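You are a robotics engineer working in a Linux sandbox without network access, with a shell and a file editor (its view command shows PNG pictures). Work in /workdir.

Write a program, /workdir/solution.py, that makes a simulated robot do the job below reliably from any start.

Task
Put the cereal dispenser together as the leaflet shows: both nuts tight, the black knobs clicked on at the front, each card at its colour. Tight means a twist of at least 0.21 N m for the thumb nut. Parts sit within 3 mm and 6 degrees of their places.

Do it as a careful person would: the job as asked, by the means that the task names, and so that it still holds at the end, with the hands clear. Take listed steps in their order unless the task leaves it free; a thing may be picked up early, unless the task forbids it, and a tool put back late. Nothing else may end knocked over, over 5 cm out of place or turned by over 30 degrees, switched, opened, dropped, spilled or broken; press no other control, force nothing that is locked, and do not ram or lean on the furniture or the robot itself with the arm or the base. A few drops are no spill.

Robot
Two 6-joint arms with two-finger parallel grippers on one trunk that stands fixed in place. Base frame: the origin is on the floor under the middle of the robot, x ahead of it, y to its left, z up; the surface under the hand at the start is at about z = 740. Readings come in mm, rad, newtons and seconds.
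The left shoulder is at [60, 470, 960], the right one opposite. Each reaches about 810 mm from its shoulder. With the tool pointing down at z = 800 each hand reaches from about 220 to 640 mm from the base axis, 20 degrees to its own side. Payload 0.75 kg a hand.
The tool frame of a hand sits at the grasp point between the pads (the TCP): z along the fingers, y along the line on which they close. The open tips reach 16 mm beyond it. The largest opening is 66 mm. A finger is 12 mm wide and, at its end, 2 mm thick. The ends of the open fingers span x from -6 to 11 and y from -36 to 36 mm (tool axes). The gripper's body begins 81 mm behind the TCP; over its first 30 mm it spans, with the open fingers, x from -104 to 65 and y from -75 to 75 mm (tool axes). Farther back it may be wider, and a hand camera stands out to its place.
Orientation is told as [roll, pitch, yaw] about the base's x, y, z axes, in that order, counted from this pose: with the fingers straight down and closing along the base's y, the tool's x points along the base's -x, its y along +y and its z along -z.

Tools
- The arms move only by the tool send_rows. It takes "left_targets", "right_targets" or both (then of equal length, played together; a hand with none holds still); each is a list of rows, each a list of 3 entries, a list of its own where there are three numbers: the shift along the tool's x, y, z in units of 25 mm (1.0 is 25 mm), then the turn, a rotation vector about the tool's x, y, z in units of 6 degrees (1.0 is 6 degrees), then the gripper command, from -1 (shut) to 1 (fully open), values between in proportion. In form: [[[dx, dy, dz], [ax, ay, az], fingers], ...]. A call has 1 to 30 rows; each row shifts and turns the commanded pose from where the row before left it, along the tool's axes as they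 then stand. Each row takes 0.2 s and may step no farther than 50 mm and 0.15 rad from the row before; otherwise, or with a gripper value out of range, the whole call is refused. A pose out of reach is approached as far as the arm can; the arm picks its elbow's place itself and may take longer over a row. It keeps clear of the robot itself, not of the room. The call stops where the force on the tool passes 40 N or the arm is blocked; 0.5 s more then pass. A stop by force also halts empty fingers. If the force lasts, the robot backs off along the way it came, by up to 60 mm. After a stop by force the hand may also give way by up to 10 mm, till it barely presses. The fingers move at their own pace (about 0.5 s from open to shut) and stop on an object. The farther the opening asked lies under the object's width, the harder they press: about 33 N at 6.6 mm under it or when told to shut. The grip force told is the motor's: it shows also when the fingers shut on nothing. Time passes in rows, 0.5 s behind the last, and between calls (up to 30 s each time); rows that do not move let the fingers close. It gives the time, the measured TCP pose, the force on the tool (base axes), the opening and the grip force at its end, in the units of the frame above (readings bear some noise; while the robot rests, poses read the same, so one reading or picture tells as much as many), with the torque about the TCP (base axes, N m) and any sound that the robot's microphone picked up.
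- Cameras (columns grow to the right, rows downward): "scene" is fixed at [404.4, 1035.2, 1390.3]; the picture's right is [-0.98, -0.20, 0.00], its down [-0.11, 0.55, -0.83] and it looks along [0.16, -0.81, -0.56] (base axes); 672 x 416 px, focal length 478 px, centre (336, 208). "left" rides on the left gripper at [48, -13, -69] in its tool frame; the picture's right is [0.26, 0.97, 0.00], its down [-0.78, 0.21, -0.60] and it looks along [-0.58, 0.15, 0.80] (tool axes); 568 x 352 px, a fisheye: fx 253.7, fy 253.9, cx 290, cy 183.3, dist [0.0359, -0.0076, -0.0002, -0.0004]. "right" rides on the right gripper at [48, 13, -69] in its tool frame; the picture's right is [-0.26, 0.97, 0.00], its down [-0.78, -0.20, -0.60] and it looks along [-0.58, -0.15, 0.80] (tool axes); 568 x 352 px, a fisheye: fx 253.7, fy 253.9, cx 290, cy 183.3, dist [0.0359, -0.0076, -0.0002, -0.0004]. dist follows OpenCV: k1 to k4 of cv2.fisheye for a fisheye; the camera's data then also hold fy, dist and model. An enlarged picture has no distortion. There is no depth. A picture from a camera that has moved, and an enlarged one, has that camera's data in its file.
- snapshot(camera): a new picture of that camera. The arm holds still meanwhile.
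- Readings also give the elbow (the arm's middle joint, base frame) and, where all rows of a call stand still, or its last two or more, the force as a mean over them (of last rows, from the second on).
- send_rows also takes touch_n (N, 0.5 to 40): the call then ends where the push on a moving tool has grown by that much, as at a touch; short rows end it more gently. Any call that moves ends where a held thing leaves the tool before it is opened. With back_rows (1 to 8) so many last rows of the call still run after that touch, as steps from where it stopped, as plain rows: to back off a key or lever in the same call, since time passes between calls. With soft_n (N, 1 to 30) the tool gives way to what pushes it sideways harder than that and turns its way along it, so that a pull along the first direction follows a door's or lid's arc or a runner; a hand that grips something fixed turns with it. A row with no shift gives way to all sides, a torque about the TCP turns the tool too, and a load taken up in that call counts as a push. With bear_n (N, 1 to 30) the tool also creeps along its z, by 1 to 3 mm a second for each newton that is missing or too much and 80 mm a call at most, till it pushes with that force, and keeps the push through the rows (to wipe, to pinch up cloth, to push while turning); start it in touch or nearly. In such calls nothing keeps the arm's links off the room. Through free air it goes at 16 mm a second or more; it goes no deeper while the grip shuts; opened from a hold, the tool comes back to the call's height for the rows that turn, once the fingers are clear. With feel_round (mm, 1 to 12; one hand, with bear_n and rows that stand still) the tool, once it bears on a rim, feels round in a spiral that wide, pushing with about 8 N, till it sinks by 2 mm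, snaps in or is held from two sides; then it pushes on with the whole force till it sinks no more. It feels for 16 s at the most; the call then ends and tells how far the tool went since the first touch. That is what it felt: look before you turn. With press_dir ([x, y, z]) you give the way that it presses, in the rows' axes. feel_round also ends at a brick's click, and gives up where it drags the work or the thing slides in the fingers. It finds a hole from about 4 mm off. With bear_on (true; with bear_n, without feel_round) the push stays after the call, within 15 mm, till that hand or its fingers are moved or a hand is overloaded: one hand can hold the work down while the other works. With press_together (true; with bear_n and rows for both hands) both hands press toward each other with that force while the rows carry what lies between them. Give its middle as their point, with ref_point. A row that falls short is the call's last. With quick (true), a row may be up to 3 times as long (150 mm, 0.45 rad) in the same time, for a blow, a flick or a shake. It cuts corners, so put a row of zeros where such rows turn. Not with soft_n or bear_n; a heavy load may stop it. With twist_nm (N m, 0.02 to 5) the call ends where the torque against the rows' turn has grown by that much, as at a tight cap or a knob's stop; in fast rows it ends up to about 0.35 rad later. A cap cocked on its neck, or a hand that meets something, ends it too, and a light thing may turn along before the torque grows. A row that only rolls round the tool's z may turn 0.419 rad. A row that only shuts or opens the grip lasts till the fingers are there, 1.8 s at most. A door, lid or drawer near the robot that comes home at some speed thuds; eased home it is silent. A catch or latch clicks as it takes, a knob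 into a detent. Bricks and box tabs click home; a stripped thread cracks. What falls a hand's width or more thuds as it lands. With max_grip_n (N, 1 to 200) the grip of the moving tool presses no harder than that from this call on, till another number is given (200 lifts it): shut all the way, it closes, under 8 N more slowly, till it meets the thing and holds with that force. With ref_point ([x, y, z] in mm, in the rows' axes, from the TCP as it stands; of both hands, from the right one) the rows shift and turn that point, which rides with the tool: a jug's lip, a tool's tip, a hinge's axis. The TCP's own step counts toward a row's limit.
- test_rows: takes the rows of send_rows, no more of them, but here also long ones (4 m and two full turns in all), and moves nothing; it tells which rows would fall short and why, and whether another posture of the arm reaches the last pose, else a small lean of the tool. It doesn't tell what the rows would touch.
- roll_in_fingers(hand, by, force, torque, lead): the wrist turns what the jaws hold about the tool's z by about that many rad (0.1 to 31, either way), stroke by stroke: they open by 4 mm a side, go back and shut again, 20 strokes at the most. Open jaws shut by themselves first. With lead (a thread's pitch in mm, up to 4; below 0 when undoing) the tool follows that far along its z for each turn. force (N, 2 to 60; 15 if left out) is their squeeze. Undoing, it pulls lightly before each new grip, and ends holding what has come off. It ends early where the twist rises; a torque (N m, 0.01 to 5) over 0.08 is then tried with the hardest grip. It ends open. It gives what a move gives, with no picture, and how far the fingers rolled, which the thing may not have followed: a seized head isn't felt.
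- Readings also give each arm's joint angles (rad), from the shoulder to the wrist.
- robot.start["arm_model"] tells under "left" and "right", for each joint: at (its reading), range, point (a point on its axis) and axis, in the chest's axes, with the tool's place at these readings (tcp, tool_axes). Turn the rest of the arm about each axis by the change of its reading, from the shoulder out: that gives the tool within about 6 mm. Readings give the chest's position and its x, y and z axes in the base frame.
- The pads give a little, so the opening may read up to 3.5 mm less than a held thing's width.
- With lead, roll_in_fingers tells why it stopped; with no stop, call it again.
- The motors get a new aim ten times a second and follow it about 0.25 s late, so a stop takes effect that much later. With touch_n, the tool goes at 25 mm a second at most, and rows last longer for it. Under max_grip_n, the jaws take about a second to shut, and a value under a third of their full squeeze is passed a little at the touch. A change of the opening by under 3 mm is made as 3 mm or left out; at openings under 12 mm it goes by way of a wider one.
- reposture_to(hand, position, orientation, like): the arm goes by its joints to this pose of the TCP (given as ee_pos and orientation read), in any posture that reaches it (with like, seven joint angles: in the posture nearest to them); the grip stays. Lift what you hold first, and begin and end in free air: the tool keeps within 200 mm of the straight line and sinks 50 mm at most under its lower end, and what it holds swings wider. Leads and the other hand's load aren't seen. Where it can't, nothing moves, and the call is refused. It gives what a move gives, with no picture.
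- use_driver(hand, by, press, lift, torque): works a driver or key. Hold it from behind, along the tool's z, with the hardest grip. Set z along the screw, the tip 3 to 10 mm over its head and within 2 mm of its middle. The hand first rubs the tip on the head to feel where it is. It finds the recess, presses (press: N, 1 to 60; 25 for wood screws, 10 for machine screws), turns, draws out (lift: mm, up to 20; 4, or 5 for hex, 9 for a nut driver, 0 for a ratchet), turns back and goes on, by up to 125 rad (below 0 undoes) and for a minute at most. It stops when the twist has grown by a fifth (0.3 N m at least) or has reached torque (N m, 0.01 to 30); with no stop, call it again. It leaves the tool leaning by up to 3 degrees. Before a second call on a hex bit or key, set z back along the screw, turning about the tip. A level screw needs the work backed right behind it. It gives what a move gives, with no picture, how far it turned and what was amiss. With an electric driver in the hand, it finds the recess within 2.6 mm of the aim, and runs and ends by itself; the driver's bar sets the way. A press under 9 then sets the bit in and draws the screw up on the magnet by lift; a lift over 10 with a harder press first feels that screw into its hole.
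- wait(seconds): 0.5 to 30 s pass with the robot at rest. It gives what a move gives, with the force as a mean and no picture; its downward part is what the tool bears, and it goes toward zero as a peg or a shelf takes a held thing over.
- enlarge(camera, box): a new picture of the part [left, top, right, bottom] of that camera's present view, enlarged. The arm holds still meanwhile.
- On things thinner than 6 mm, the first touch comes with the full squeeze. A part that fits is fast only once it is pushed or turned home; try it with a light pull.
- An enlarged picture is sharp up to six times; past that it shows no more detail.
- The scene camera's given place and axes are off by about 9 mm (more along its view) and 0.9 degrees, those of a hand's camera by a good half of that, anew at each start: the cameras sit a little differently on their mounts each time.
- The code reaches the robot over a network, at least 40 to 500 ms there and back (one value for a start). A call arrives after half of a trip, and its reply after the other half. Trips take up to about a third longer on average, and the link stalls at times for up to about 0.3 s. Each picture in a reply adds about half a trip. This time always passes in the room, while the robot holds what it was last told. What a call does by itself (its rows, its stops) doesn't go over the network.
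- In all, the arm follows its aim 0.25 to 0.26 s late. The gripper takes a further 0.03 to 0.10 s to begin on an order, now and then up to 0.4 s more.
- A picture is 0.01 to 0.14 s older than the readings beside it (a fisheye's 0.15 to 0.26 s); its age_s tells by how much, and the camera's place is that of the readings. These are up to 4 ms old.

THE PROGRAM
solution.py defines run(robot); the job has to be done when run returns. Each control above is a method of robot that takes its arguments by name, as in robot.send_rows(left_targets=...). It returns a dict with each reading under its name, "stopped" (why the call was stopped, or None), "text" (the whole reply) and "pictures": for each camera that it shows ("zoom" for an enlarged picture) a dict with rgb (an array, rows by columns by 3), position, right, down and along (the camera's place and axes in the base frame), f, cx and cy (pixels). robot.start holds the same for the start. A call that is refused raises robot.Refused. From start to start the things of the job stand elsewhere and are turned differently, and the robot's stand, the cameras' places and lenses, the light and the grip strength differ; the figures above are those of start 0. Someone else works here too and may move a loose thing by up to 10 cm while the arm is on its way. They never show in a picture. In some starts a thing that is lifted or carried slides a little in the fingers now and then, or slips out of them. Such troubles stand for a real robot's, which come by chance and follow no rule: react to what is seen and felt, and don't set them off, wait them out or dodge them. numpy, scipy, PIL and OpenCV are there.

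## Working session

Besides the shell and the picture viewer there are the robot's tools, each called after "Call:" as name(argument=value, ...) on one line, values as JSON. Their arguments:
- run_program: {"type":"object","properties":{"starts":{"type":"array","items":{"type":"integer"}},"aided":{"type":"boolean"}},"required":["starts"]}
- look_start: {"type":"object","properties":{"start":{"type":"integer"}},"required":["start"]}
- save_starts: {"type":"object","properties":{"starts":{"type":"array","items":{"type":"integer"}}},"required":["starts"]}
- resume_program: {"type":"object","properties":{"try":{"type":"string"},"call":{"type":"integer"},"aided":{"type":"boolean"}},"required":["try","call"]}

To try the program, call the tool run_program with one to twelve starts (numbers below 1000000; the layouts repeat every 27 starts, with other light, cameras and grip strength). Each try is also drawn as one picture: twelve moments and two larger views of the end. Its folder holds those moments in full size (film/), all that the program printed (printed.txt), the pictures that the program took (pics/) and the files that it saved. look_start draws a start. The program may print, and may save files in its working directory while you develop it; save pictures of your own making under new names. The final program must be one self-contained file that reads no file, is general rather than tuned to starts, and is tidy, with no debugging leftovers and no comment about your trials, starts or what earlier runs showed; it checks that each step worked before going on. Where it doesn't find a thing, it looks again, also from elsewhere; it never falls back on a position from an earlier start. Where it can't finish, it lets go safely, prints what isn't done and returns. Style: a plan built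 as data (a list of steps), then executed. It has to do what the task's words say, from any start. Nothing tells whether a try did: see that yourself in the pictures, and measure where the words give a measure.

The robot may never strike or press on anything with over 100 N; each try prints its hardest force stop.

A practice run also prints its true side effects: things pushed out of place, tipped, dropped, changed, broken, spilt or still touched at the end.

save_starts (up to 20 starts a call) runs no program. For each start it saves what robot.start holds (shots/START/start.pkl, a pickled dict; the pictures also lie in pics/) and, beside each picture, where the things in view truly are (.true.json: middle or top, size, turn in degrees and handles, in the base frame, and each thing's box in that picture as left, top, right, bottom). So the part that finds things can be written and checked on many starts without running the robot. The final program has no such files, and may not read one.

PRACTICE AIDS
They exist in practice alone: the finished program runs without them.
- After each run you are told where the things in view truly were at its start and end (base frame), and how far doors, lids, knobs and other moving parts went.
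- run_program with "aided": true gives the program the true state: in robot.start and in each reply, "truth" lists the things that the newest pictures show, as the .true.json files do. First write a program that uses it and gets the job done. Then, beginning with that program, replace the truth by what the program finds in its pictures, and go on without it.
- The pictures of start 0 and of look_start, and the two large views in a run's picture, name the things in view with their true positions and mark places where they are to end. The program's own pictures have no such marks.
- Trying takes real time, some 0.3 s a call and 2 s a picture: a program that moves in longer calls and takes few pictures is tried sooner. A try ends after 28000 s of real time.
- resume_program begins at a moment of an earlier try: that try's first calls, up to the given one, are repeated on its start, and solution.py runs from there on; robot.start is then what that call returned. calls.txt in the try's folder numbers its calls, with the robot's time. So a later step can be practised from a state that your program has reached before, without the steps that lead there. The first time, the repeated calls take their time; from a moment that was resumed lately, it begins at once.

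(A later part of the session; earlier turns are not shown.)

```bash
cd /workdir && for s in 38 36; do sed -n '/STEP 11/,$p' runs/026_start$s/log.txt | grep -v '\] \. \|CREEP' | sed -E 's/ +/ /g; s/\[ /[/g; s/np\.float64//g; s/array//g; s/ [0-9]+w\]/]/' | cut -c1-150 | head -130; echo ======; done
```

```text
[759 1205s] STEP 11 left chute in the bridge
[759 1205s] ways chute 299 (1.0, 'left', 10, ([449., 53.])) None
[767 1217s] gripped chute left tilt 10 miss 0.6 width 56.9 of 58 33.1
[770 1219s] in hand chute [-0.3 0.1 1.4 -0. -0.1 0. ] [0.58]
[776 1234s] in hand chute [-0.4 0. 1.5 -0.1 -0.1 -0. ] [0.69 0.72 0.59]
[776 1234s] check fit chute [-0.49 -0.83 46.1 -0.2 -0.23 0.41]
[780 1237s] in hand chute [-0.4 0. 1.4 0. -0.1 -0. ] [0.68 0.74 0.58]
[780 1237s] check fit chute [0.26 0.27 28.2 -0.15 0.07 0.37]
[784 1244s] poised [0. 0.] 0.2 [-0.57 -0.36 27.13 -0.29 0.16 -0.2 ]
[785 1245s] lowered [0.44 0.5 18.39 0.23 -0.48 -0.21] [-7.8 8.8 0.6]
[786 1247s] sink 11.4 [0.15 0.84 11.87 -0.04 -0.09 -0.36] [18. -22.6 0.8]
[787 1248s] sink 4.9 [0.07 0.8 4.45 0.28 -0.02 -0.21] [-1.3 1.2 2.2]
[788 1250s] sink -2.5 [0.32 -0.04 0.06 0.1 0.02 -0.32] [7.1 -9.4 10.4]
[791 1250s] in hand chute [-0.4 0. 1.5 0.1 -0.1 -0.1] [0.66 0.76 0.59]
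[791 1250s] check fit chute [0.3 -0.32 -0.2 0.05 0.06 -0.22]
[796 1255s] placed chute [0.65 -0.05 -0.14 0.3 -0.22 -0.15] [0.65]
[796 1255s] STEP 12 right chute in the bridge
[796 1255s] ways chute 287 (0.9, 'right', 10, ([450., -63.])) None
[806 1273s] gripped chute right tilt 10 miss 1.5 width 56.9 of 58 32.7
[808 1275s] in hand chute [1. 0.1 -0.3 0.4 -0.1 -0.1] [0.56]
[813 1291s] in hand chute [0.7 0. -0.3 0.3 -0.2 -0. ] [0.64 0.71 0.58]
[813 1291s] check fit chute [-5.76 -5.73 60.13 -2.07 0.38 -1.28]
[816 1294s] in hand chute [0.9 0. -0.4 0.2 -0.1 -0. ] [0.7 0.66 0.6 ]
[816 1294s] check fit chute [-3.86 -1.44 26.83 -0.18 0.81 -0.48]
[822 1303s] poised [0. 0.] 0.9 [0.14 -1.27 28.91 -0.15 0.02 -0.19]
[823 1304s] lowered [-1.22 -1.29 19.16 0.26 0.79 -0.05] [3.2 3.9 4.7]
[824 1306s] sink 12.2 [-0.05 -0.85 12.47 -0.14 0.01 -0.17] [15.4 20.6 1. ]
[825 1307s] sink 5.5 [-0.9 -0.83 2.26 -0.01 0.09 0.23] [-4.7 -4.2 1. ]
[826 1309s] sink -3 [-0.68 -1.09 -0.04 0.06 -0.06 0.02] [7.2 11.9 17.4]
[828 1309s] in hand chute [0.8 0. -0.3 0.2 -0.3 -0. ] [0.71 0.69 0.6 ]
[828 1309s] check fit chute [-0.77 -1.12 -0.25 -0.12 -0.13 0.06]
[832 1313s] placed chute [-0.52 -0.61 -0.01 0.27 -0.05 0.11] [0.63]
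[832 1313s] STEP 13 left wheel in its chute
[832 1313s] ways wheel 3 (2.0, 'left', 10, ([440., 54.])) None
[840 1325s] gripped wheel left tilt 10 miss 0.8 width 23.6 of 24.6 32.6
[843 1327s] in hand wheel [0.5 -0. 1.9 -0.4 0.5 -0.2] [0.55]
[849 1342s] in hand wheel [0.4 0. 1.9 -0.4 0.4 -0.2] [0.67 0.67 0.53]
[849 1342s] check fit wheel [-0.09 0.39 73.58 1.08 -0.81 0.15]
[853 1346s] in hand wheel [0.5 0. 2. -0.4 0.4 -0.3] [0.64 0.66 0.51]
[853 1346s] check fit wheel [0.51 -0.76 52.31 -0.15 0.06 0.18]
[858 1354s] poised [0. 0.] 0.4 [0.27 0.06 55.01 0.23 0.2 0.14]
[859 1355s] lowered [0.48 -0.03 43.1 -0.49 0.96 0.12] [4.1 -5.4 5.6]
[860 1357s] sink 36.1 [0.08 -1.83 33.16 -0.27 0.34 -0.06] [9.8 -14. -0.6]
[861 1358s] sink 26.2 [0.6 -1.29 25.34 -0.18 0.22 -0.1 ] [18.9 -23.1 3.1]
[862 1360s] sink 18.3 [-0.06 -1.71 15.44 -0.26 0.28 -0.1 ] [18.6 -23.2 3.2]
[863 1362s] sink 8.4 [0.36 -0.33 8.91 -0.04 0.02 -0.07] [17.1 -21.4 2.8]
[864 1363s] sink 1.9 [-0.09 -0.47 0.05 0.03 0.04 -0.09] [6.7 -8.9 9. ]
[866 1363s] in hand wheel [0.6 -0. 1.6 -0.2 0.2 0. ] [0.69 0.66 0.42]
[866 1363s] check fit wheel [-0.14 -0.41 0.46 0.29 -0.04 -0.31]
[871 1367s] placed wheel [-0.46 -0.45 0.75 0.69 3.97 -0.59] [0.48]
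[871 1367s] STEP 14 right wheel in its chute
[871 1367s] ways wheel 7 (1.7, 'right', 10, ([441., -62.])) None
[879 1382s] gripped wheel right tilt 10 miss 1.2 width 23.6 of 24.6 33.1
[881 1384s] in hand wheel [0.5 -0.1 -1.2 1.4 -1. -0.2] [0.45]
[886 1399s] in hand wheel [0.3 -0. -1.1 1.9 -0.3 -0. ] [0.62 0.68 0.49]
[886 1399s] check fit wheel [4.93 3.18 70.43 0.25 -1.21 -1.24]
[889 1402s] in hand wheel [0.1 -0. -0.9 2. 0.1 -0.1] [0.65 0.64 0.48]
[889 1402s] check fit wheel [-1.08 -3.28 54.06 -0.84 0.02 0.46]
[895 1411s] poised [0. 0.] 1.7 [1.09 -0.64 54.61 -0.2 -0.41 -0.21]
[896 1413s] lowered [2.49 -1.35 42.26 -1.15 -1.5 -0.27] [-16.4 -19.4 -5.6]
[897 1415s] sink 35.3 [-0.18 -1.54 35.78 -0.11 0.24 -0.35] [14.8 17.4 1. ]
[898 1416s] sink 28.8 [2.15 1. 32.94 0.38 -0.11 0.13] [16.6 19.4 4.6]
[899 1418s] sink 25.9 [1.29 -0.3 26.27 0.1 0.46 -0.3 ] [4.5 5.2 5.5]
[900 1419s] sink 19.3 [1.74 1.61 19.36 0.44 -0.12 0.13] [4.6 4.7 5.7]
[901 1421s] sink 12.4 [0.82 -1.8 9.78 -0.12 0.16 -0.27] [-11. -12.6 -2.2]
[902 1422s] sink 2.8 [1.63 0.66 4.38 0.46 -0.1 0.2 ] [3.7 4.9 5.9]
[903 1424s] sink -2.6 [-0.16 -0.11 0.17 0.32 0.46 -0.18] [8.9 10.2 15.4]
[905 1424s] in hand wheel [0.8 0. -1.4 1.8 -0.3 -0.3] [0.62 0.64 0.44]
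[905 1424s] check fit wheel [-0.54 -0.62 0.4 0.76 0.66 0.11]
[909 1428s] placed wheel [-0. 0. 0. -0. -0. -0.] [0.07]
[909 1428s] STEP 15 left hopper on its chute
[909 1428s] ways hopper 57 (1.2, 'left', 30, ([450., 54.])) None
[919 1446s] gripped hopper left tilt 30 miss 0.6 width 2.2 of 3 32.8
[922 1448s] in hand hopper [1. 0.2 0.6 -0.2 -0.5 0.1] [0.63]
[928 1463s] in hand hopper [1.4 0.2 0.7 -0.2 0.2 0.1] [0.47 0.37 0.46]
[928 1463s] check fit hopper [1.23 2.51 24.33 0.74 -0.58 -0.19]
[932 1466s] in hand hopper [1.3 0.1 0.1 -0.6 0.3 0.2] [0.5 0.35 0.43]
[932 1466s] check fit hopper [0.63 1.23 13.22 0.18 -0.39 -0.4 ]
[938 1476s] poised [0. 0.] 0.7 [-0.86 -0.14 13.42 -0.05 0.14 0.09]
[939 1477s] lowered [-0.98 0.33 6.29 0.47 -0.35 0.12] [-2.5 2.5 4.5]
[940 1478s] lowered [-0.97 0.35 6.2 0.48 -0.36 0.12] [-2.7 2.6 5.3]
[947 1488s] poised [-0.44 0.41] 0.8 [0.11 0.44 11.16 0.15 -0.24 -0.04]
[948 1489s] lowered [0.7 0.87 3.83 0.68 -0.8 -0.07] [-2.8 4. 0.1]
[949 1490s] sink -3 [0.99 0.59 0.11 -0.14 0.05 0.01] [11.5 -16.4 4.6]
[952 1490s] in hand hopper [1.5 0.1 0. -0.6 0.8 0.2] [0.47 0.34 0.45]
[952 1490s] check fit hopper [1.4 1.06 0.2 0.31 0.04 0.05]
[957 1495s] placed hopper [1.28 0.87 0.41 0.55 -0.21 -0.26] [0.44]
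[957 1495s] STEP 16 right hopper on its chute
[957 1495s] ways hopper 300 (0.7, 'right', 20, ([451., -63.])) None
[958 1499s] CALL send_rows stopped in row 5 (right hand): the held thing left the tool; the commanded pose is now the measured one | right joints allo
[958 1499s] TROUBLE right hopper on its chute the right arm stopped: stopped in row 5 (right hand): the held thing left the tool; the commanded pose i
[960 1501s] ways hopper 300 (0.7, 'right', 20, ([451., -63.])) None
[968 1512s] found again hopper [634. -434.] 0.34
[968 1512s] TROUBLE right hopper on its chute the hopper has been moved
[970 1515s] ways hopper 300 (0.8, 'right', 20, ([451., -63.])) None
[976 1524s] gripped hopper right tilt 20 miss 0.6 width 2.2 of 3 33.1
[978 1526s] in hand hopper [-0.2 0.3 0.1 -0.4 -1. 0.2] [0.54]
[983 1540s] in hand hopper [-0. 0.3 0.6 -0.6 -0.5 0.3] [0.63 0.06 0.46]
[983 1540s] check fit hopper [0.79 1.24 23.5 0.6 0.48 0.39]
[986 1543s] in hand hopper [-0.1 0.3 0.5 -0.6 -0.7 0.3] [0.63 0.09 0.45]
[986 1543s] check fit hopper [0.42 -0.74 12.13 0.07 -0.39 0.26]
[992 1552s] poised [0. 0.] 1.1 [0.74 -1.13 12.28 -0.3 -0.18 0.09]
[993 1554s] lowered [-0.48 -0.65 1.43 0.57 0.63 -0.15] [-5.1 -5.8 -1.4]
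[994 1555s] sink -3 [-0.68 0.83 -3.93 0.19 0.04 -0.31] [15.6 15.7 2.6]
[996 1555s] in hand hopper [-0.4 0.2 0.7 -0.5 -0.6 0.6] [0.64 0.12 0.54]
[996 1555s] check fit hopper [-0.56 0.48 -4.17 0.18 0.09 -0.62]
[1000 1560s] placed hopper [0. 0. 0. -0. 0. -0.] [0.14]
[1000 1560s] STEP 17 left lid on its hopper
[1000 1560s] ways lid 102 (1.1, 'left', 30, ([450., 54.])) None
[1011 1579s] gripped lid left tilt 30 miss 0.9 width 22.5 of 23.6 33.0
[1014 1581s] in hand lid [-1.6 0.5 -1.2 0.5 0.3 -0.3] [0.73]
[1020 1597s] in hand lid [-1.3 0.5 -1.8 0.3 0.2 -0.4] [0.5 0.58 0.6 ]
[1020 1597s] check fit lid [-5.73 -3.19 21.29 0.23 0.52 -0.68]
[1024 1600s] in hand lid [-1.3 0.5 -1.7 0.4 0.1 -0.3] [0.48 0.55 0.57]
[1024 1600s] check fit lid [-1.81 -0.98 10.35 0.25 0.15 -0.73]
[1026 1604s] poised [0. 0.] 0.4 [-0.43 0.14 10.38 0.3 0. -0.08]
[1027 1606s] lowered [-0.01 -0.63 3.05 0.84 0.46 -0.11] [1. -0.6 3.5]
[1028 1607s] sink -3 [-0.07 -0.76 0.99 -0.23 -0.19 -0.1 ] [12.3 -16.1 5.9]
[1029 1609s] sink -3 [1.2 -1.43 0.88 -0.67 -0.31 0.13] [7. -8.3 14.8]
[1030 1610s] sink -3 [1.67 -2.32 1.01 -0.9 -0.51 0.1 ] [7.4 -7.7 14.4]
[1033 1610s] in hand lid [-1.4 0.5 -1.7 0.1 1.3 -0.4] [0.51 0.5 0.63]
[1033 1610s] check fit lid [0.92 -1.38 0.92 -0.01 0.21 0.22]
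[1038 1615s] placed lid [-0.53 -0.25 0.76 -0.32 -0.08 0.23] [0.67]
[1038 1615s] STEP 18 right lid on its hopper
[1038 1615s] ways lid 41 (0.9, 'right', 30, ([451., -63.])) None
[1047 1632s] gripped lid right tilt 30 miss 0.5 width 22.7 of 23.6 33.2
[1049 1634s] in hand lid [0.4 -0. 1. 0.3 0.3 -0.1] [0.73]
[1054 1650s] in hand lid [0.4 0. 0.9 0. 0.6 -0.1] [0. 0.11 0.49]
[1065 1673s] found again stand [429. -5.] 0.43
[1065 1673s] TROUBLE right lid on its hopper the stand has been moved
======
[685 1033s] STEP 11 left chute in the bridge
[685 1033s] ways chute 336 (1.0, 'left', 10, ([435., 56.])) None
[694 1047s] gripped chute left tilt 10 miss 0.3 width 57.0 of 58 31.1
[697 1048s] in hand chute [0.2 0. 0.2 0. -0.2 0. ] [0.55]
[702 1065s] in hand chute [-0. 0.1 0.4 0.1 -0.1 -0.2] [0.21 0.22 0.6 ]
[706 1073s] found again stand [427. -1.] 0.45
[706 1073s] TROUBLE left chute in the bridge the stand has been moved
[708 1076s] ways chute 1 (0.6, 'left', 10, ([446., 57.])) None
[713 1090s] in hand chute [-0.3 0.1 0.4 -0.2 -0.2 -0.1] [0.67 0.74 0.64]
[713 1090s] check fit chute [-0.81 0.01 57.78 -1.33 0.47 0.09]
[716 1092s] in hand chute [-0. 0.1 0.2 -0.1 -0. -0.1] [0.67 0.77 0.62]
[716 1092s] check fit chute [-0.14 0.66 25.11 -0.04 -0.2 -0.16]
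[719 1097s] poised [0. 0.] 0.2 [-0.19 -0.35 26.17 -0.21 -0.05 0.22]
[720 1098s] lowered [1.46 0.62 12.97 0.52 -1.06 0.18] [-7.6 7.8 0.2]
[721 1100s] sink 6.0 [-0.41 -0.76 5.93 0.04 -0.3 0.01] [17.4 -19.5 1.2]
[722 1101s] sink -1.1 [-0.4 -0.64 0.24 -0.09 -0.08 0.11] [16.4 -19.6 1.8]
[724 1101s] in hand chute [-0.1 0. 0.3 -0.1 -0.2 -0.2] [0.6 0.77 0.6 ]
[724 1101s] check fit chute [-0.51 -0.76 0.13 -0.16 -0.04 0.23]
[728 1106s] placed chute [-0.44 -0.56 0.11 0.05 -0.1 0.07] [0.63]
[728 1106s] STEP 12 right chute in the bridge
[728 1106s] ways chute 351 (1.0, 'right', 10, ([447., -59.])) None
[739 1122s] gripped chute right tilt 10 miss 0.7 width 57.0 of 58 30.9
[742 1124s] in hand chute [0.2 0. 0.2 -0. -0.1 -0.2] [0.57]
[747 1139s] in hand chute [-0.2 -0. 0.4 -0.1 -0.4 -0.1] [0.72 0.72 0.62]
[747 1139s] check fit chute [-2.96 -6.69 51.1 -1.19 -0.24 0.01]
[750 1142s] in hand chute [-0. -0. 0.4 -0.2 -0.4 -0.1] [0.7 0.73 0.62]
[750 1142s] check fit chute [-1.38 -1.6 26.99 0.05 -0.15 -0.05]
[755 1148s] poised [0. 0.] 0.4 [-0.1 -0.45 26.2 -0.1 -0.07 -0.04]
[756 1149s] lowered [-1.01 -0.97 19.48 0.07 0.4 -0.01] [0.7 2.4 4.7]
[757 1151s] sink 12.5 [-1.21 -0.72 12.91 0.08 -0.08 -0.31] [15.5 19.2 0.4]
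[758 1152s] sink 5.9 [-0.73 0.08 5.15 -0.29 0.03 -0.07] [-1.5 -1.1 2.5]
[759 1153s] sink -1.9 [-0.8 0.1 0.02 -0.01 -0.11 0. ] [-0.3 2.3 5.7]
[761 1153s] in hand chute [-0.1 -0. 0.4 -0.2 -0.6 -0.1] [0.67 0.71 0.62]
[761 1153s] check fit chute [-1.02 -0.2 -0.13 -0.24 -0.1 -0.05]
[765 1157s] placed chute [-1.03 0.14 -0.15 0.09 0.04 -0.14] [0.64]
[765 1157s] STEP 13 left wheel in its chute
[765 1157s] ways wheel 10 (1.1, 'left', 20, ([439., 57.])) None
[774 1170s] gripped wheel left tilt 20 miss 0.7 width 23.7 of 24.6 31.4
[776 1172s] in hand wheel [-1.1 -0. -0.4 1.3 -0.1 -0.1] [0.54]
[781 1186s] in hand wheel [-1.2 -0. -0.5 1. 0.2 -0.4] [0.68 0.63 0.56]
[781 1186s] check fit wheel [1.36 -1.61 66.27 0.06 0.19 0.05]
[784 1188s] in hand wheel [-1.2 -0. -0.4 0.9 0.3 -0.4] [0.67 0.6 0.55]
[784 1188s] check fit wheel [0.6 0.64 57.24 0.06 -0.12 0.4 ]
[785 1190s] poised [0. 0.] 0.1 [0.29 0.15 52.64 0.18 -0.25 0.09]
[786 1191s] lowered [-0.56 -0.03 42.24 -0.32 0.66 0.03] [1.5 -1.9 4.5]
[787 1193s] sink 35.2 [-1.6 -1.4 33.95 -0. -0.01 -0.05] [13.8 -19.6 1.8]
[788 1194s] sink 27.0 [-1.13 -0.18 23.13 -0.08 0.16 -0.17] [2.2 -4.2 5.4]
[789 1195s] sink 16.1 [-1.2 -0.02 13.88 -0.12 0.26 -0.13] [1.9 -3.6 4.8]
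[790 1197s] sink 6.9 [-1.3 -0.01 4.89 -0.04 0.28 -0.27] [2.4 -4.1 4.3]
[791 1198s] sink -2.1 [-1. 0.64 -0.07 0.31 0.24 -0.26] [5. -8.9 14.4]
[793 1198s] in hand wheel [-1.2 -0.1 -0.7 0.6 0.5 -0.3] [0.7 0.64 0.43]
[793 1198s] check fit wheel [-0.25 -0.28 0.38 -0.11 0.5 -0.17]
[797 1207s] placed wheel [-0. -0. 0. 0. 0. 0.] [0.12]
[797 1207s] STEP 14 right wheel in its chute
[797 1207s] ways wheel 10 (1.2, 'right', 10, ([438., -59.])) None
[807 1222s] gripped wheel right tilt 10 miss 1.0 width 23.7 of 24.6 31.1
[809 1223s] in hand wheel [-0.1 0.1 0.4 1.3 0.4 0.2] [0.53]
[814 1237s] in hand wheel [-0.1 0. 0.3 1.1 0.9 0.2] [0.09 0.22 0.28]
[834 1261s] TROUBLE right wheel in its chute the stand was not found again
[854 1281s] TROUBLE right wheel in its chute the stand was not found again
[874 1301s] TROUBLE right wheel in its chute the stand was not found again
[894 1320s] TROUBLE right wheel in its chute the stand was not found again
[914 1340s] TROUBLE right wheel in its chute the stand was not found again
[934 1360s] TROUBLE right wheel in its chute the stand was not found again
[934 1360s] FAILED 14 right wheel in its chute
[934 1360s] END bri[447,-1,105,-90] sta[427,-1,0,-90] chu[448,56,93,90] rac[347,-354,0,-83] lid[533,431,0,69] lid[638,-430,0,69] chu[447,-60,93,90] wh
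======
```

```bash
cd /workdir && cat > dev/sl <<'EOF'
#!/bin/bash
# sl DIR FROM TO [all]  : log lines with call numbers in [FROM, TO]
awk -v a=$2 -v b=$3 '{n=substr($1,2)+0; if(n>=a&&n<=b) print}' /workdir/runs/$1/log.txt | grep -v CREEP | if [ -z "$4" ]; then grep -v '\] \. '; else grep -vE "${X:-\. poise|\. twist}"; fi | sed -E 's/ +/ /g; s/\[ /[/g; s/np\.float64//g; s/array//g; s/ [0-9]+w\]/]/' | cut -c1-${W:-170}
EOF
chmod +x dev/sl; W=170 dev/lg 026_start46 'STEP|TROUBLE|gripped|CALL|found again|placed'; W=150 dev/lg 026_start30 'STEP|TROUBLE|CALL|found again|dragged|hold nut|stroke' | head -70
```

```text
== 026_start46
[0 0s] STEP 0 finding the parts
[44 87s] STEP 1 stand within reach
[53 118s] gripped bridge left tilt 20 miss 0.6 width 58.2 of 59 29.2
[71 154s] found again pan [295. -51.] 0.49
[71 154s] TROUBLE stand within reach the pan has been moved
[83 178s] gripped pan right tilt 0 miss 1.0 width 54.9 of 55 29.1
[102 207s] gripped stand right tilt 50 miss 0.3 width 15.3 of 18 29.3
[104 210s] CALL send_rows stopped in row 6 (right hand): the force on the tool passed its limit at 40 N (the readings are from after the stop); the commanded pose is now 
[120 242s] gripped stand left tilt 50 miss 0.7 width 15.2 of 18 29.0
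[140 281s] gripped stand right tilt 50 miss 2.7 width 15.2 of 18 29.0
[163 326s] gripped stand left tilt 50 miss 1.3 width 15.3 of 18 29.4
[169 338s] CALL send_rows stopped in row 6 (left hand): the force on the tool passed its limit at 40 N (the readings are from after the stop); the commanded pose is now t
[183 358s] gripped wheel right tilt 0 miss 1.9 width 23.7 of 24.6 28.9
[204 392s] gripped stand left tilt 50 miss 1.5 width 15.3 of 18 29.2
[220 429s] found again stand [438. -4.] 0.65
[229 448s] gripped stand left tilt 50 miss 0.8 width 15.2 of 18 29.1
[237 459s] STEP 2 crumb pan in its recess
[244 471s] gripped pan right tilt 20 miss 0.6 width 55.0 of 55 29.4
[271 506s] placed pan [-0.96 0.62 -0.36 0.67 -0. -0.12] [0.52]
[271 506s] STEP 3 telling the cards' colours
[279 517s] STEP 4 left card in its slot
[287 529s] gripped card right tilt 20 miss 0.7 width 2.9 of 4 28.8
[316 573s] placed card [-0.49 -0.48 -0.29 -0.35 0.05 0.05] [0.69]
[316 573s] STEP 5 right card in its slot
[322 585s] found again rack [430. -342.] 0.64
[322 585s] TROUBLE right card in its slot the rack has been moved
[334 603s] gripped card right tilt 0 miss 2.4 width 0.0 of 4 22.9
[334 603s] TROUBLE right card in its slot the fingers missed the card
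[345 617s] gripped card right tilt 0 miss 0.6 width 0.0 of 4 23.1
[345 617s] TROUBLE right card in its slot the fingers missed the card
[357 632s] gripped card right tilt 0 miss 0.7 width 0.0 of 4 22.4
[357 632s] TROUBLE right card in its slot the fingers missed the card
[370 648s] gripped card right tilt 0 miss 1.7 width 0.0 of 4 22.8
[370 648s] TROUBLE right card in its slot the fingers missed the card
[381 662s] gripped card right tilt 0 miss 0.7 width 0.0 of 4 23.1
[381 662s] TROUBLE right card in its slot the fingers missed the card
== 026_start30
[0 0s] STEP 0 finding the parts
[41 84s] STEP 1 stand within reach
[47 108s] found again bridge [419. -161.] 0.83
[47 108s] TROUBLE stand within reach the bridge has been moved
[82 158s] CALL send_rows stopped in row 6 (left hand): the held thing left the tool; the commanded pose is now the measured one | left joints allow a 
[82 158s] TROUBLE stand within reach the left arm stopped: stopped in row 6 (left hand): the held thing left the tool; the commanded pose is now the m
[91 176s] found again pan [311. -87.] 0.55
[137 251s] dragged to [452.25 -151.35] 170.4 hand said [452.24 -133.96] 178.0
[177 314s] dragged to [451.12 -68.78] -148.5 hand said [452.05 -68.47] -148.6
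[183 324s] found again stand [447. -59.] 0.69
[183 324s] TROUBLE stand within reach the stand has been moved
[204 364s] found again stand [483. -95.] 0.68
[204 364s] dragged to [483.26 -94.52] -132.5 hand said [477.44 -94. ] -128.1
[249 439s] dragged to [415.14 -11.17] -91.2 hand said [420.19 -12.55] -89.5
[267 465s] dragged to [422.05 3.96] -92.2 hand said [418.92 3.7 ] -94.3
[267 465s] STEP 2 crumb pan in its recess
[300 506s] STEP 3 telling the cards' colours
[307 516s] STEP 4 left card in its slot
[347 567s] STEP 5 right card in its slot
[402 632s] STEP 6 bridge on the posts
[446 684s] STEP 7 left thumb nut on its stud
[494 747s] STEP 8 right thumb nut on its stud
[570 841s] STEP 9 left thumb nut tight
[587 869s] hold nut [-0.7 0.6 0.3 -0.4 -0.4 0.5] 26.2 29.8 turned 0.0
[589 874s] stroke 0.0 5.47
[594 882s] hold nut [-0.8 0.4 1.8 -0.6 -0.6 -0.7] 26.0 29.8 turned 5.47
[596 887s] stroke 0.0 10.96
[603 897s] hold nut [-0.2 0.3 -0.1 -0.5 -0.5 -0.4] 26.0 30.1 turned 10.96
[605 902s] stroke 0.0 16.44
[610 909s] hold nut [-0.1 0.3 1.3 -0.5 -0.7 -0.5] 26.0 30.2 turned 16.44
[612 915s] stroke 0.0 21.93
[622 928s] hold nut [-0.2 0.1 1.4 -0. -0.3 -0.1] 26.0 29.6 turned 21.93
[624 934s] stroke 0.0 27.41
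[631 944s] hold nut [0.7 0.4 -0.6 -0. -0.1 -0.5] 26.0 30.3 turned 27.41
[633 949s] stroke 0.0 32.89
[642 960s] hold nut [0.8 0.2 -0.1 -0.4 0. -0. ] 26.0 30.1 turned 32.89
[644 964s] stroke 0.0 36.09
[654 976s] hold nut [0.1 0.6 -0.2 -0.2 -0.5 -0. ] 26.0 29.6 turned 36.09
[681 999s] stroke 0.3 37.7
[682 1001s] STEP 10 right thumb nut tight
[695 1022s] hold nut [-1.7 -3.6 1.8 -0.2 -0.6 0.4] 26.6 30.0 turned 0.0
[697 1028s] stroke 0.0 5.47
[700 1033s] TROUBLE right thumb nut tight the nut was not seen on its stud
[708 1043s] TROUBLE right thumb nut tight the nut was not seen on its stud
[723 1061s] hold nut [-0.2 -0.4 1.2 0. 0.1 -0.1] 27.7 30.3 turned 5.47
[725 1066s] stroke 0.0 10.94
[732 1076s] hold nut [-1.4 -0.7 1.4 -0.1 -0. -0.2] 27.7 30.0 turned 10.94
[734 1081s] stroke 0.0 16.42
[741 1091s] hold nut [-0.1 -0.4 -0.4 0.1 0.3 -0.2] 27.9 30.0 turned 16.42
[743 1096s] stroke 0.0 21.9
[751 1108s] hold nut [-0.2 -0.4 0.9 -0.3 -0.2 0.2] 27.9 30.4 turned 21.9
[753 1113s] stroke 0.0 27.37
[761 1125s] hold nut [-0.7 -0.1 2.3 -0.1 -0.5 0.2] 27.9 30.4 turned 27.37
[763 1130s] stroke 0.0 32.85
[770 1140s] hold nut [-0.3 -0.4 1.2 -0.2 -0.3 -0.1] 27.9 30.5 turned 32.85
[801 1168s] stroke 0.29 37.7
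[802 1170s] STEP 11 left chute in the bridge
[823 1207s] found again stand [424. 2.] 0.43
[823 1207s] TROUBLE left chute in the bridge the stand has been moved
[854 1245s] STEP 12 right chute in the bridge
[882 1289s] STEP 13 left wheel in its chute
[925 1349s] STEP 14 right wheel in its chute
[945 1387s] found again stand [423. 2.] 0.38
[945 1387s] TROUBLE right wheel in its chute the stand has been moved
[969 1428s] TROUBLE right wheel in its chute the stand was not found again
[986 1448s] TROUBLE right wheel in its chute the stand was not found again
[1003 1469s] TROUBLE right wheel in its chute the stand was not found again
[1020 1490s] TROUBLE right wheel in its chute the stand was not found again
[1037 1511s] TROUBLE right wheel in its chute the stand was not found again
```

```bash
cd /workdir && W=230 dev/sl 026_start46 316 346 1 | head -32; ls runs/026_start46/v03[1-4]*; echo;  W=230 dev/sl 026_start30 682 723 1 | head -20; echo; W=150 dev/sl 026_start46 95 237 | grep -E "drag|let go"
```

```text
[316 573s] . see card all 0.72 0.67 [-0.4 0.6 -0.2 0.1 0.4 0. ] rightZ 0.76 0.74/270 [-0.5 -0.4 0.8 -0.5 0.3 -0.2] leftZ 0.71 0.67/320 [0.2 0.5 -0.8 0.5 0.3 0.3]
[316 573s] placed card [-0.49 -0.48 -0.29 -0.35 0.05 0.05] [0.69]
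[316 573s] STEP 5 right card in its slot
[316 573s] ways card 16 (0.7, 'right', 0, ([365., -51.])) None
[318 579s] . steady chute 0.0 0 [0. 0. 0. 0. 0. 0.]
[318 579s] . steady lid 0.72 193 [-0.9 0.1 -0.3 0.2 -0.1 -0.3]
[318 579s] . steady wheel 0.56 184 [-0.3 -0.6 0.2 0.2 -0. -0.4]
[318 579s] . steady knob 0.73 69 [-0.4 0.5 0. 0.6 -0.1 0.1]
[318 579s] . steady nut 0.0 0 [0. 0. 0. 0. 0. 0.]
[319 579s] . see rack all 0.57 0.14 [1.1 0.4 0.4 -0.5 -0.1 0.6] rightZ 0.56 0.12/288 [0.8 0.3 0.3 -0.3 -0.1 0.3]
[319 579s] . see card all 0.44 0.24 [-0.8 0.1 -0. 0.2 0.9 0.1] rightZ 0.43 0.21/253 [-0.6 0.1 0. -0. 0.3 -0. ]
[322 585s] . candidates rack 0.46/0.64@[430. -342.] 0.26/0.46@[448. -337.] 0.22/0.37@[409. -349.]
[322 585s] found again rack [430. -342.] 0.64
[322 585s] TROUBLE right card in its slot the rack has been moved
[324 588s] ways card 15 (0.6, 'right', 0, ([365., -51.])) None
[326 594s] . steady wheel 0.52 190 [-0.1 -0.1 -0.4 0.1 0.1 0.3]
[328 594s] . see rack all 0.79 0.75 [-0.2 -0. 0.2 0.2 -0.1 -0.1] rightZ 0.79 0.73/291 [-0. 0.1 0.4 0.2 0.1 -0.1] sceneZ 0.86 0.84/183 [-0. -0.2 0. -0. 0. 0. ]
[328 594s] . see card all 0.42 0.07 [0.9 0.5 0.9 0.1 1.5 -0.2] rightZ 0.49 0.10/239 [1. 0.4 0.3 -0.3 1. -0.2] sceneZ 0.03 0.01/47 [-0.1 -0.1 -0.1 0. -0.1 0.1]
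[334 603s] gripped card right tilt 0 miss 2.4 width 0.0 of 4 22.9
[334 603s] TROUBLE right card in its slot the fingers missed the card
[337 607s] ways card 15 (0.6, 'right', 0, ([365., -51.])) None
[340 612s] . steady wheel 0.54 192 [-0.2 -0.3 -0.5 -0. -0.1 0.1]
[342 612s] . see rack all 0.78 0.73 [-0.1 0.1 0.3 0.2 0.1 0.1] rightZ 0.72 0.68/290 [-0.1 0. 0.1 0.2 0.1 0.1] sceneZ 0.85 0.83/193 [0.2 -0.1 0. -0. 0. -0.1]
[342 612s] . see card all 0.40 0.05 [1. 0.3 0.1 -0.4 1.4 -0. ] rightZ 0.25 0.04/259 [-0.1 -0.1 0. 0.1 -0. 0.3] sceneZ 0.10 0.03/51 [-0.2 -0.1 -0.1 0. -0.2 0.2]
[345 617s] gripped card right tilt 0 miss 0.6 width 0.0 of 4 23.1
[345 617s] TROUBLE right card in its slot the fingers missed the card
runs/026_start46/v0312_stand.jpg
runs/026_start46/v0316_card.jpg
runs/026_start46/v0319_rack.jpg
runs/026_start46/v0328_rack.jpg
runs/026_start46/v0342_rack.jpg

[682 1001s] STEP 10 right thumb nut tight
[685 1010s] . see stand all 0.29 0.28 [-1.5 -0.4 -0.4 -0.1 0.1 -0.5] right 0.27 0.26/142 [-1.8 -0.7 -0.9 -0.1 0.2 -0.5]
[685 1010s] . see bridge all 0.38 0.34 [0.5 -1. 0.2 -0.1 0.2 0.1] right 0.37 0.33/423 [0.6 -1. 0.2 -0.1 0. 0. ]
[685 1010s] . see nut all 0.13 0.10 [-1. 0.5 0.2 0.2 -1. -0.2] right 0.14 0.11/117 [-0.9 0.3 0.1 -0. -0.5 -0.2]
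[689 1014s] . see bridge all 0.45 0.27 [0.2 -0.6 -0.1 0. 0.2 0.2] rightZ 0.45 0.29/279 [-0.9 -0.5 -0.3 -0. -0.1 -0.1]
[689 1014s] . see nut all 0.12 0.10 [0.5 -0.1 -0.1 0.7 1.5 0.3] rightZ 0.11 0.10/238 [0.6 -0.1 -0.1 0.3 0.6 0.2]
[695 1022s] hold nut [-1.7 -3.6 1.8 -0.2 -0.6 0.4] 26.6 30.0 turned 0.0
[697 1028s] stroke 0.0 5.47
[700 1033s] . see bridge all 0.31 0.16 [1.6 -1. 0.5 -0. 0.1 0.4] rightZ 0.35 0.26/266 [3.9 -2. 0.2 -0. -0. -0.2]
[700 1033s] . see nut all 0.16 0.13 [-0.5 0.1 0.3 0.5 -0.7 0.5] rightZ 0.14 0.12/211 [-0.5 0.1 0.3 0.1 -0.4 -0. ]
[700 1033s] TROUBLE right thumb nut tight the nut was not seen on its stud
[704 1038s] . see stand all 0.24 0.21 [-2.2 -0.5 0. -0.1 0.1 0.3] right 0.26 0.23/130 [-2.8 -0.4 -0.7 -0.1 0.4 0.1]
[704 1038s] . see bridge all 0.40 0.34 [1.4 0.1 -0. -0.1 0.1 -0.6] right 0.39 0.32/403 [1.7 -0. 0.1 -0. -0.1 -0.4]
[704 1038s] . see nut all 0.15 0.14 [-0.2 0.4 -0.5 -0.9 0.2 -0. ] right 0.16 0.15/117 [-0.1 0.3 -0.3 -0.3 -0. -0. ]
[708 1043s] . see bridge all 0.33 0.26 [0.6 -0.4 0.2 -0.1 0. -0. ] rightZ 0.33 0.25/271 [0.8 -0.4 0.3 0. -0. -0.1]
[708 1043s] . see nut all 0.15 0.13 [0.8 0. -0.3 -1.4 -0.4 0.2] rightZ 0.26 0.20/230 [-4.8 1.8 -1.2 -0.5 0.2 -0.8]
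[708 1043s] TROUBLE right thumb nut tight the nut was not seen on its stud
[712 1048s] . see stand all 0.65 0.50 [-6.8 -0. -0.1 -0. 0.3 -1.3] right 0.71 0.57/173 [-4.9 -0.1 -0.6 -0.1 0.4 -0.7]
[712 1048s] . see bridge all 0.69 0.66 [-0.7 0.4 0.6 -0.2 -0. -0.8] right 0.66 0.64/393 [-0.7 0.4 0.6 -0.1 -0.1 -0.7]
[712 1048s] . see nut all 0.70 0.65 [1. 0.7 1.3 -0.2 2. -0.1] right 0.65 0.59/111 [0.8 0.7 0.6 -0.3 1.2 0.1]

[102 207s] drag 1 right 14 [589.88 41.45 174.56] [426.69 6.55 188.42]
[103 209s] dragging [-0.8 -0.5 -3.1 -0.1 0.2 0.5] [1. -8. 8. 2. -8. 1.] [12.2 8.6 -8.9] 15.3
[105 212s] let go [-10.8 -12.8 1.5 -0.4 -0.8 0.8]
[108 215s] dragged to [574.01 29.11] 179.5 hand said [584.99 35.82] 176.1
[108 215s] drags (1, ([404., 30., 179.]), []) (1, ([385., -21., 203.]), ['wheel']) (-1, ([384., 49., 232.]), []) (1, ([434., -11., 267.]), ['wheel'])
[120 242s] drag 1 left 14 [574.01 29.11 178.61] [403.93 29.64 178.85]
[121 243s] dragging [-1.3 1. -3.4 0.5 -0.1 -0.3] [-1. -2. -1. 8. 1. -1.] [18.2 -16.2 -10.6] 15.2
[122 245s] dragging [17. 11.5 -3.6 0.3 -0.7 2.6] [23. -7. -0. 6. 19. 1.] [15.9 -2.6 -10.7] 14.7
[123 247s] dragging [1.6 2.6 -3. 0.6 -0.1 0.2] [25. -9. -0. 16. 23. -5.] [19.7 -6.6 -13.4] 13.5
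[124 249s] dragging [-0.1 0.2 -1.6 0. 0.2 0. ] [26. -13. 1. 14. 22. -4.] [16.8 -7.4 -12.7] 12.9
[126 252s] let go [-46.5 -6.3 7. -0.6 -0.3 -1.4]
[129 255s] dragged to [432.31 23.91] 171.3 hand said [462.15 30.46] 179.7
[129 255s] drags (1, ([384., -20., 193.]), []) (-1, ([378., 56., 228.]), []) (1, ([434., -11., 267.]), ['wheel'])
[140 281s] drag 1 right 14 [432.31 23.91 170.37] [384.21 -20.26 192.64]
[141 282s] dragging [-1.1 -2.9 -4.7 -0.3 0.2 0.1] [1. -3. -8. 0. 2. 7.] [1.8 4.1 -9.4] 15.2
[142 285s] dragging [7.2 -2.5 -5.1 -0.5 -0.5 -0.7] [10. -13. 2. 9. 7. 2.] [15.3 14.7 -16.3] 15.0
[143 287s] dragging [3. -1.2 -2.3 -0.2 -0.6 -0.5] [13. -13. -0. 14. 16. 0.] [19.1 16.8 -16.7] 14.4
[144 289s] dragging [-0.2 2.2 1. 0.4 0. -0.2] [12. -13. 2. 8. 17. 1.] [18.6 16.5 -17.6] 13.7
[145 290s] dragging [-0.4 0.7 1.1 0.2 0. 0.1] [11. -12. 2. 7. 16. 2.] [14.7 13.7 -15.9] 13.5
[147 293s] let go [0.5 -0.2 -5.4 -0.3 -0.2 -0.3]
[150 296s] dragged to [394.05 -29.36] -170.2 hand said [383.92 -18.41] -166.0
[150 296s] drags (-1, ([379., 54., -129.]), []) (1, ([434., -11., -91.]), ['wheel'])
[163 326s] drag -1 left 14 [394.05 -29.36 -169.35] [379.36 53.97 -129.22]
[164 328s] dragging [-0. -0.1 -3.5 0. 0.5 -0.3] [2. -5. 3. -12. 6. 12.] [16.2 -20.5 -11.9] 15.3
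[165 330s] dragging [-0.5 2.4 -6.7 0.4 0.1 -0. ] [3. -12. -1. -3. 8. 4.] [9.7 -10.3 -13.2] 15.1
[166 332s] dragging [-0.5 3.1 -7.5 0.5 0.3 0.1] [5. -21. -4. 2. 10. -2.] [15.7 -16.9 -18. ] 15.1
[167 334s] dragging [-3.5 3.5 -7.8 0. 1. 1. ] [5. -28. -7. -13. 8. -7.] [8.8 -9.8 -19.4] 15.0
[168 336s] dragging [-4.3 -2.4 -8.2 0.2 0.5 -0.7] [-1. -39. -8. -11. 15. -10.] [13.6 -20.1 -23.3] 15.0
[170 340s] let go [-44.3 54.7 -0.7 0.4 -0.1 15.9]
[173 343s] dragged to [365.83 55.52] -134.0 hand said [380.21 17.92] -147.1
[173 343s] drags (1, ([427., -11., -92.]), ['wheel'])
[192 371s] drags (1, ([427., -11., -92.]), [])
[204 392s] drag 1 left 14 [365.74 55.59 -133.37] [426.89 -11.32 -91.76]
[205 394s] dragging [-3. 1.5 -5.1 0.5 0.2 -0.2] [-3. -5. -4. -1. 2. 3.] [8.2 -16.7 -14.2] 15.2
[206 396s] dragging [-5. 1.1 -7.8 0.9 0.4 -0.7] [-7. -15. -3. 12. -2. -5.] [-11.1 15.4 0.9] 14.3
[207 398s] dragging [2.4 3.8 -6.7 0.5 -0. 0.1] [-2. -23. -4. 11. -1. 2.] [-10. 16. -0.9] 14.3
[208 400s] dragging [6.8 6. -3.9 0.4 0.1 0.9] [9. -25. -8. 11. 3. 2.] [-8.6 19.2 -1.4] 14.2
[209 403s] dragging [-0.3 2.2 -3.3 0.3 0.4 -0.1] [11. -27. -12. 9. -1. 5.] [-10. 20.3 -0.9] 14.0
[210 406s] dragging [-0.6 1.5 -1.7 0. 0.6 0. ] [13. -26. -16. -7. -6. 16.] [-13.7 22.3 -1.6] 13.7
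[211 409s] dragging [-1.8 0.9 -2.5 0.2 0.4 -0.3] [13. -26. -21. -21. -9. 30.] [-17.8 30.5 -1.8] 13.4
[212 411s] dragging [-0.2 -0.4 -0.1 0.1 0.1 0.1] [12. -27. -18. -13. -11. 20.] [-14.2 25.6 -3.5] 13.4
[214 414s] let go [-0.1 -0.2 0. -0. -0.1 -0.1]
[220 429s] dragged to [438.5 -3.57] -100.6 hand said [424.52 -12.04] -92.3
[220 429s] drags (-1, ([424., 1., -92.]), [])
[229 448s] drag -1 left 14 [438.5 -3.57 -100.06] [424.32 1.04 -92.13]
[230 450s] dragging [0.4 0.8 -2.4 -0.4 0.1 0.5] [2. -3. 2. -5. 2. -5.] [-0.1 2.9 -10.1] 15.1
[231 452s] dragging [2.6 3.3 -2.9 -0. 0.1 0.3] [9. -6. -1. -5. 7. -7.] [18.8 -18.9 -13.1] 15.0
[232 453s] dragging [-0.4 3.5 -2.4 0.3 0.6 0.7] [13. -8. -1. -11. 2. -5.] [-0.2 10.1 -12. ] 15.1
[234 456s] let go [0.7 -2. -1.3 -0.9 -0.4 0.1]
[237 459s] dragged to [421.91 4.32] -92.9 hand said [424.65 5.22] -91.8
```

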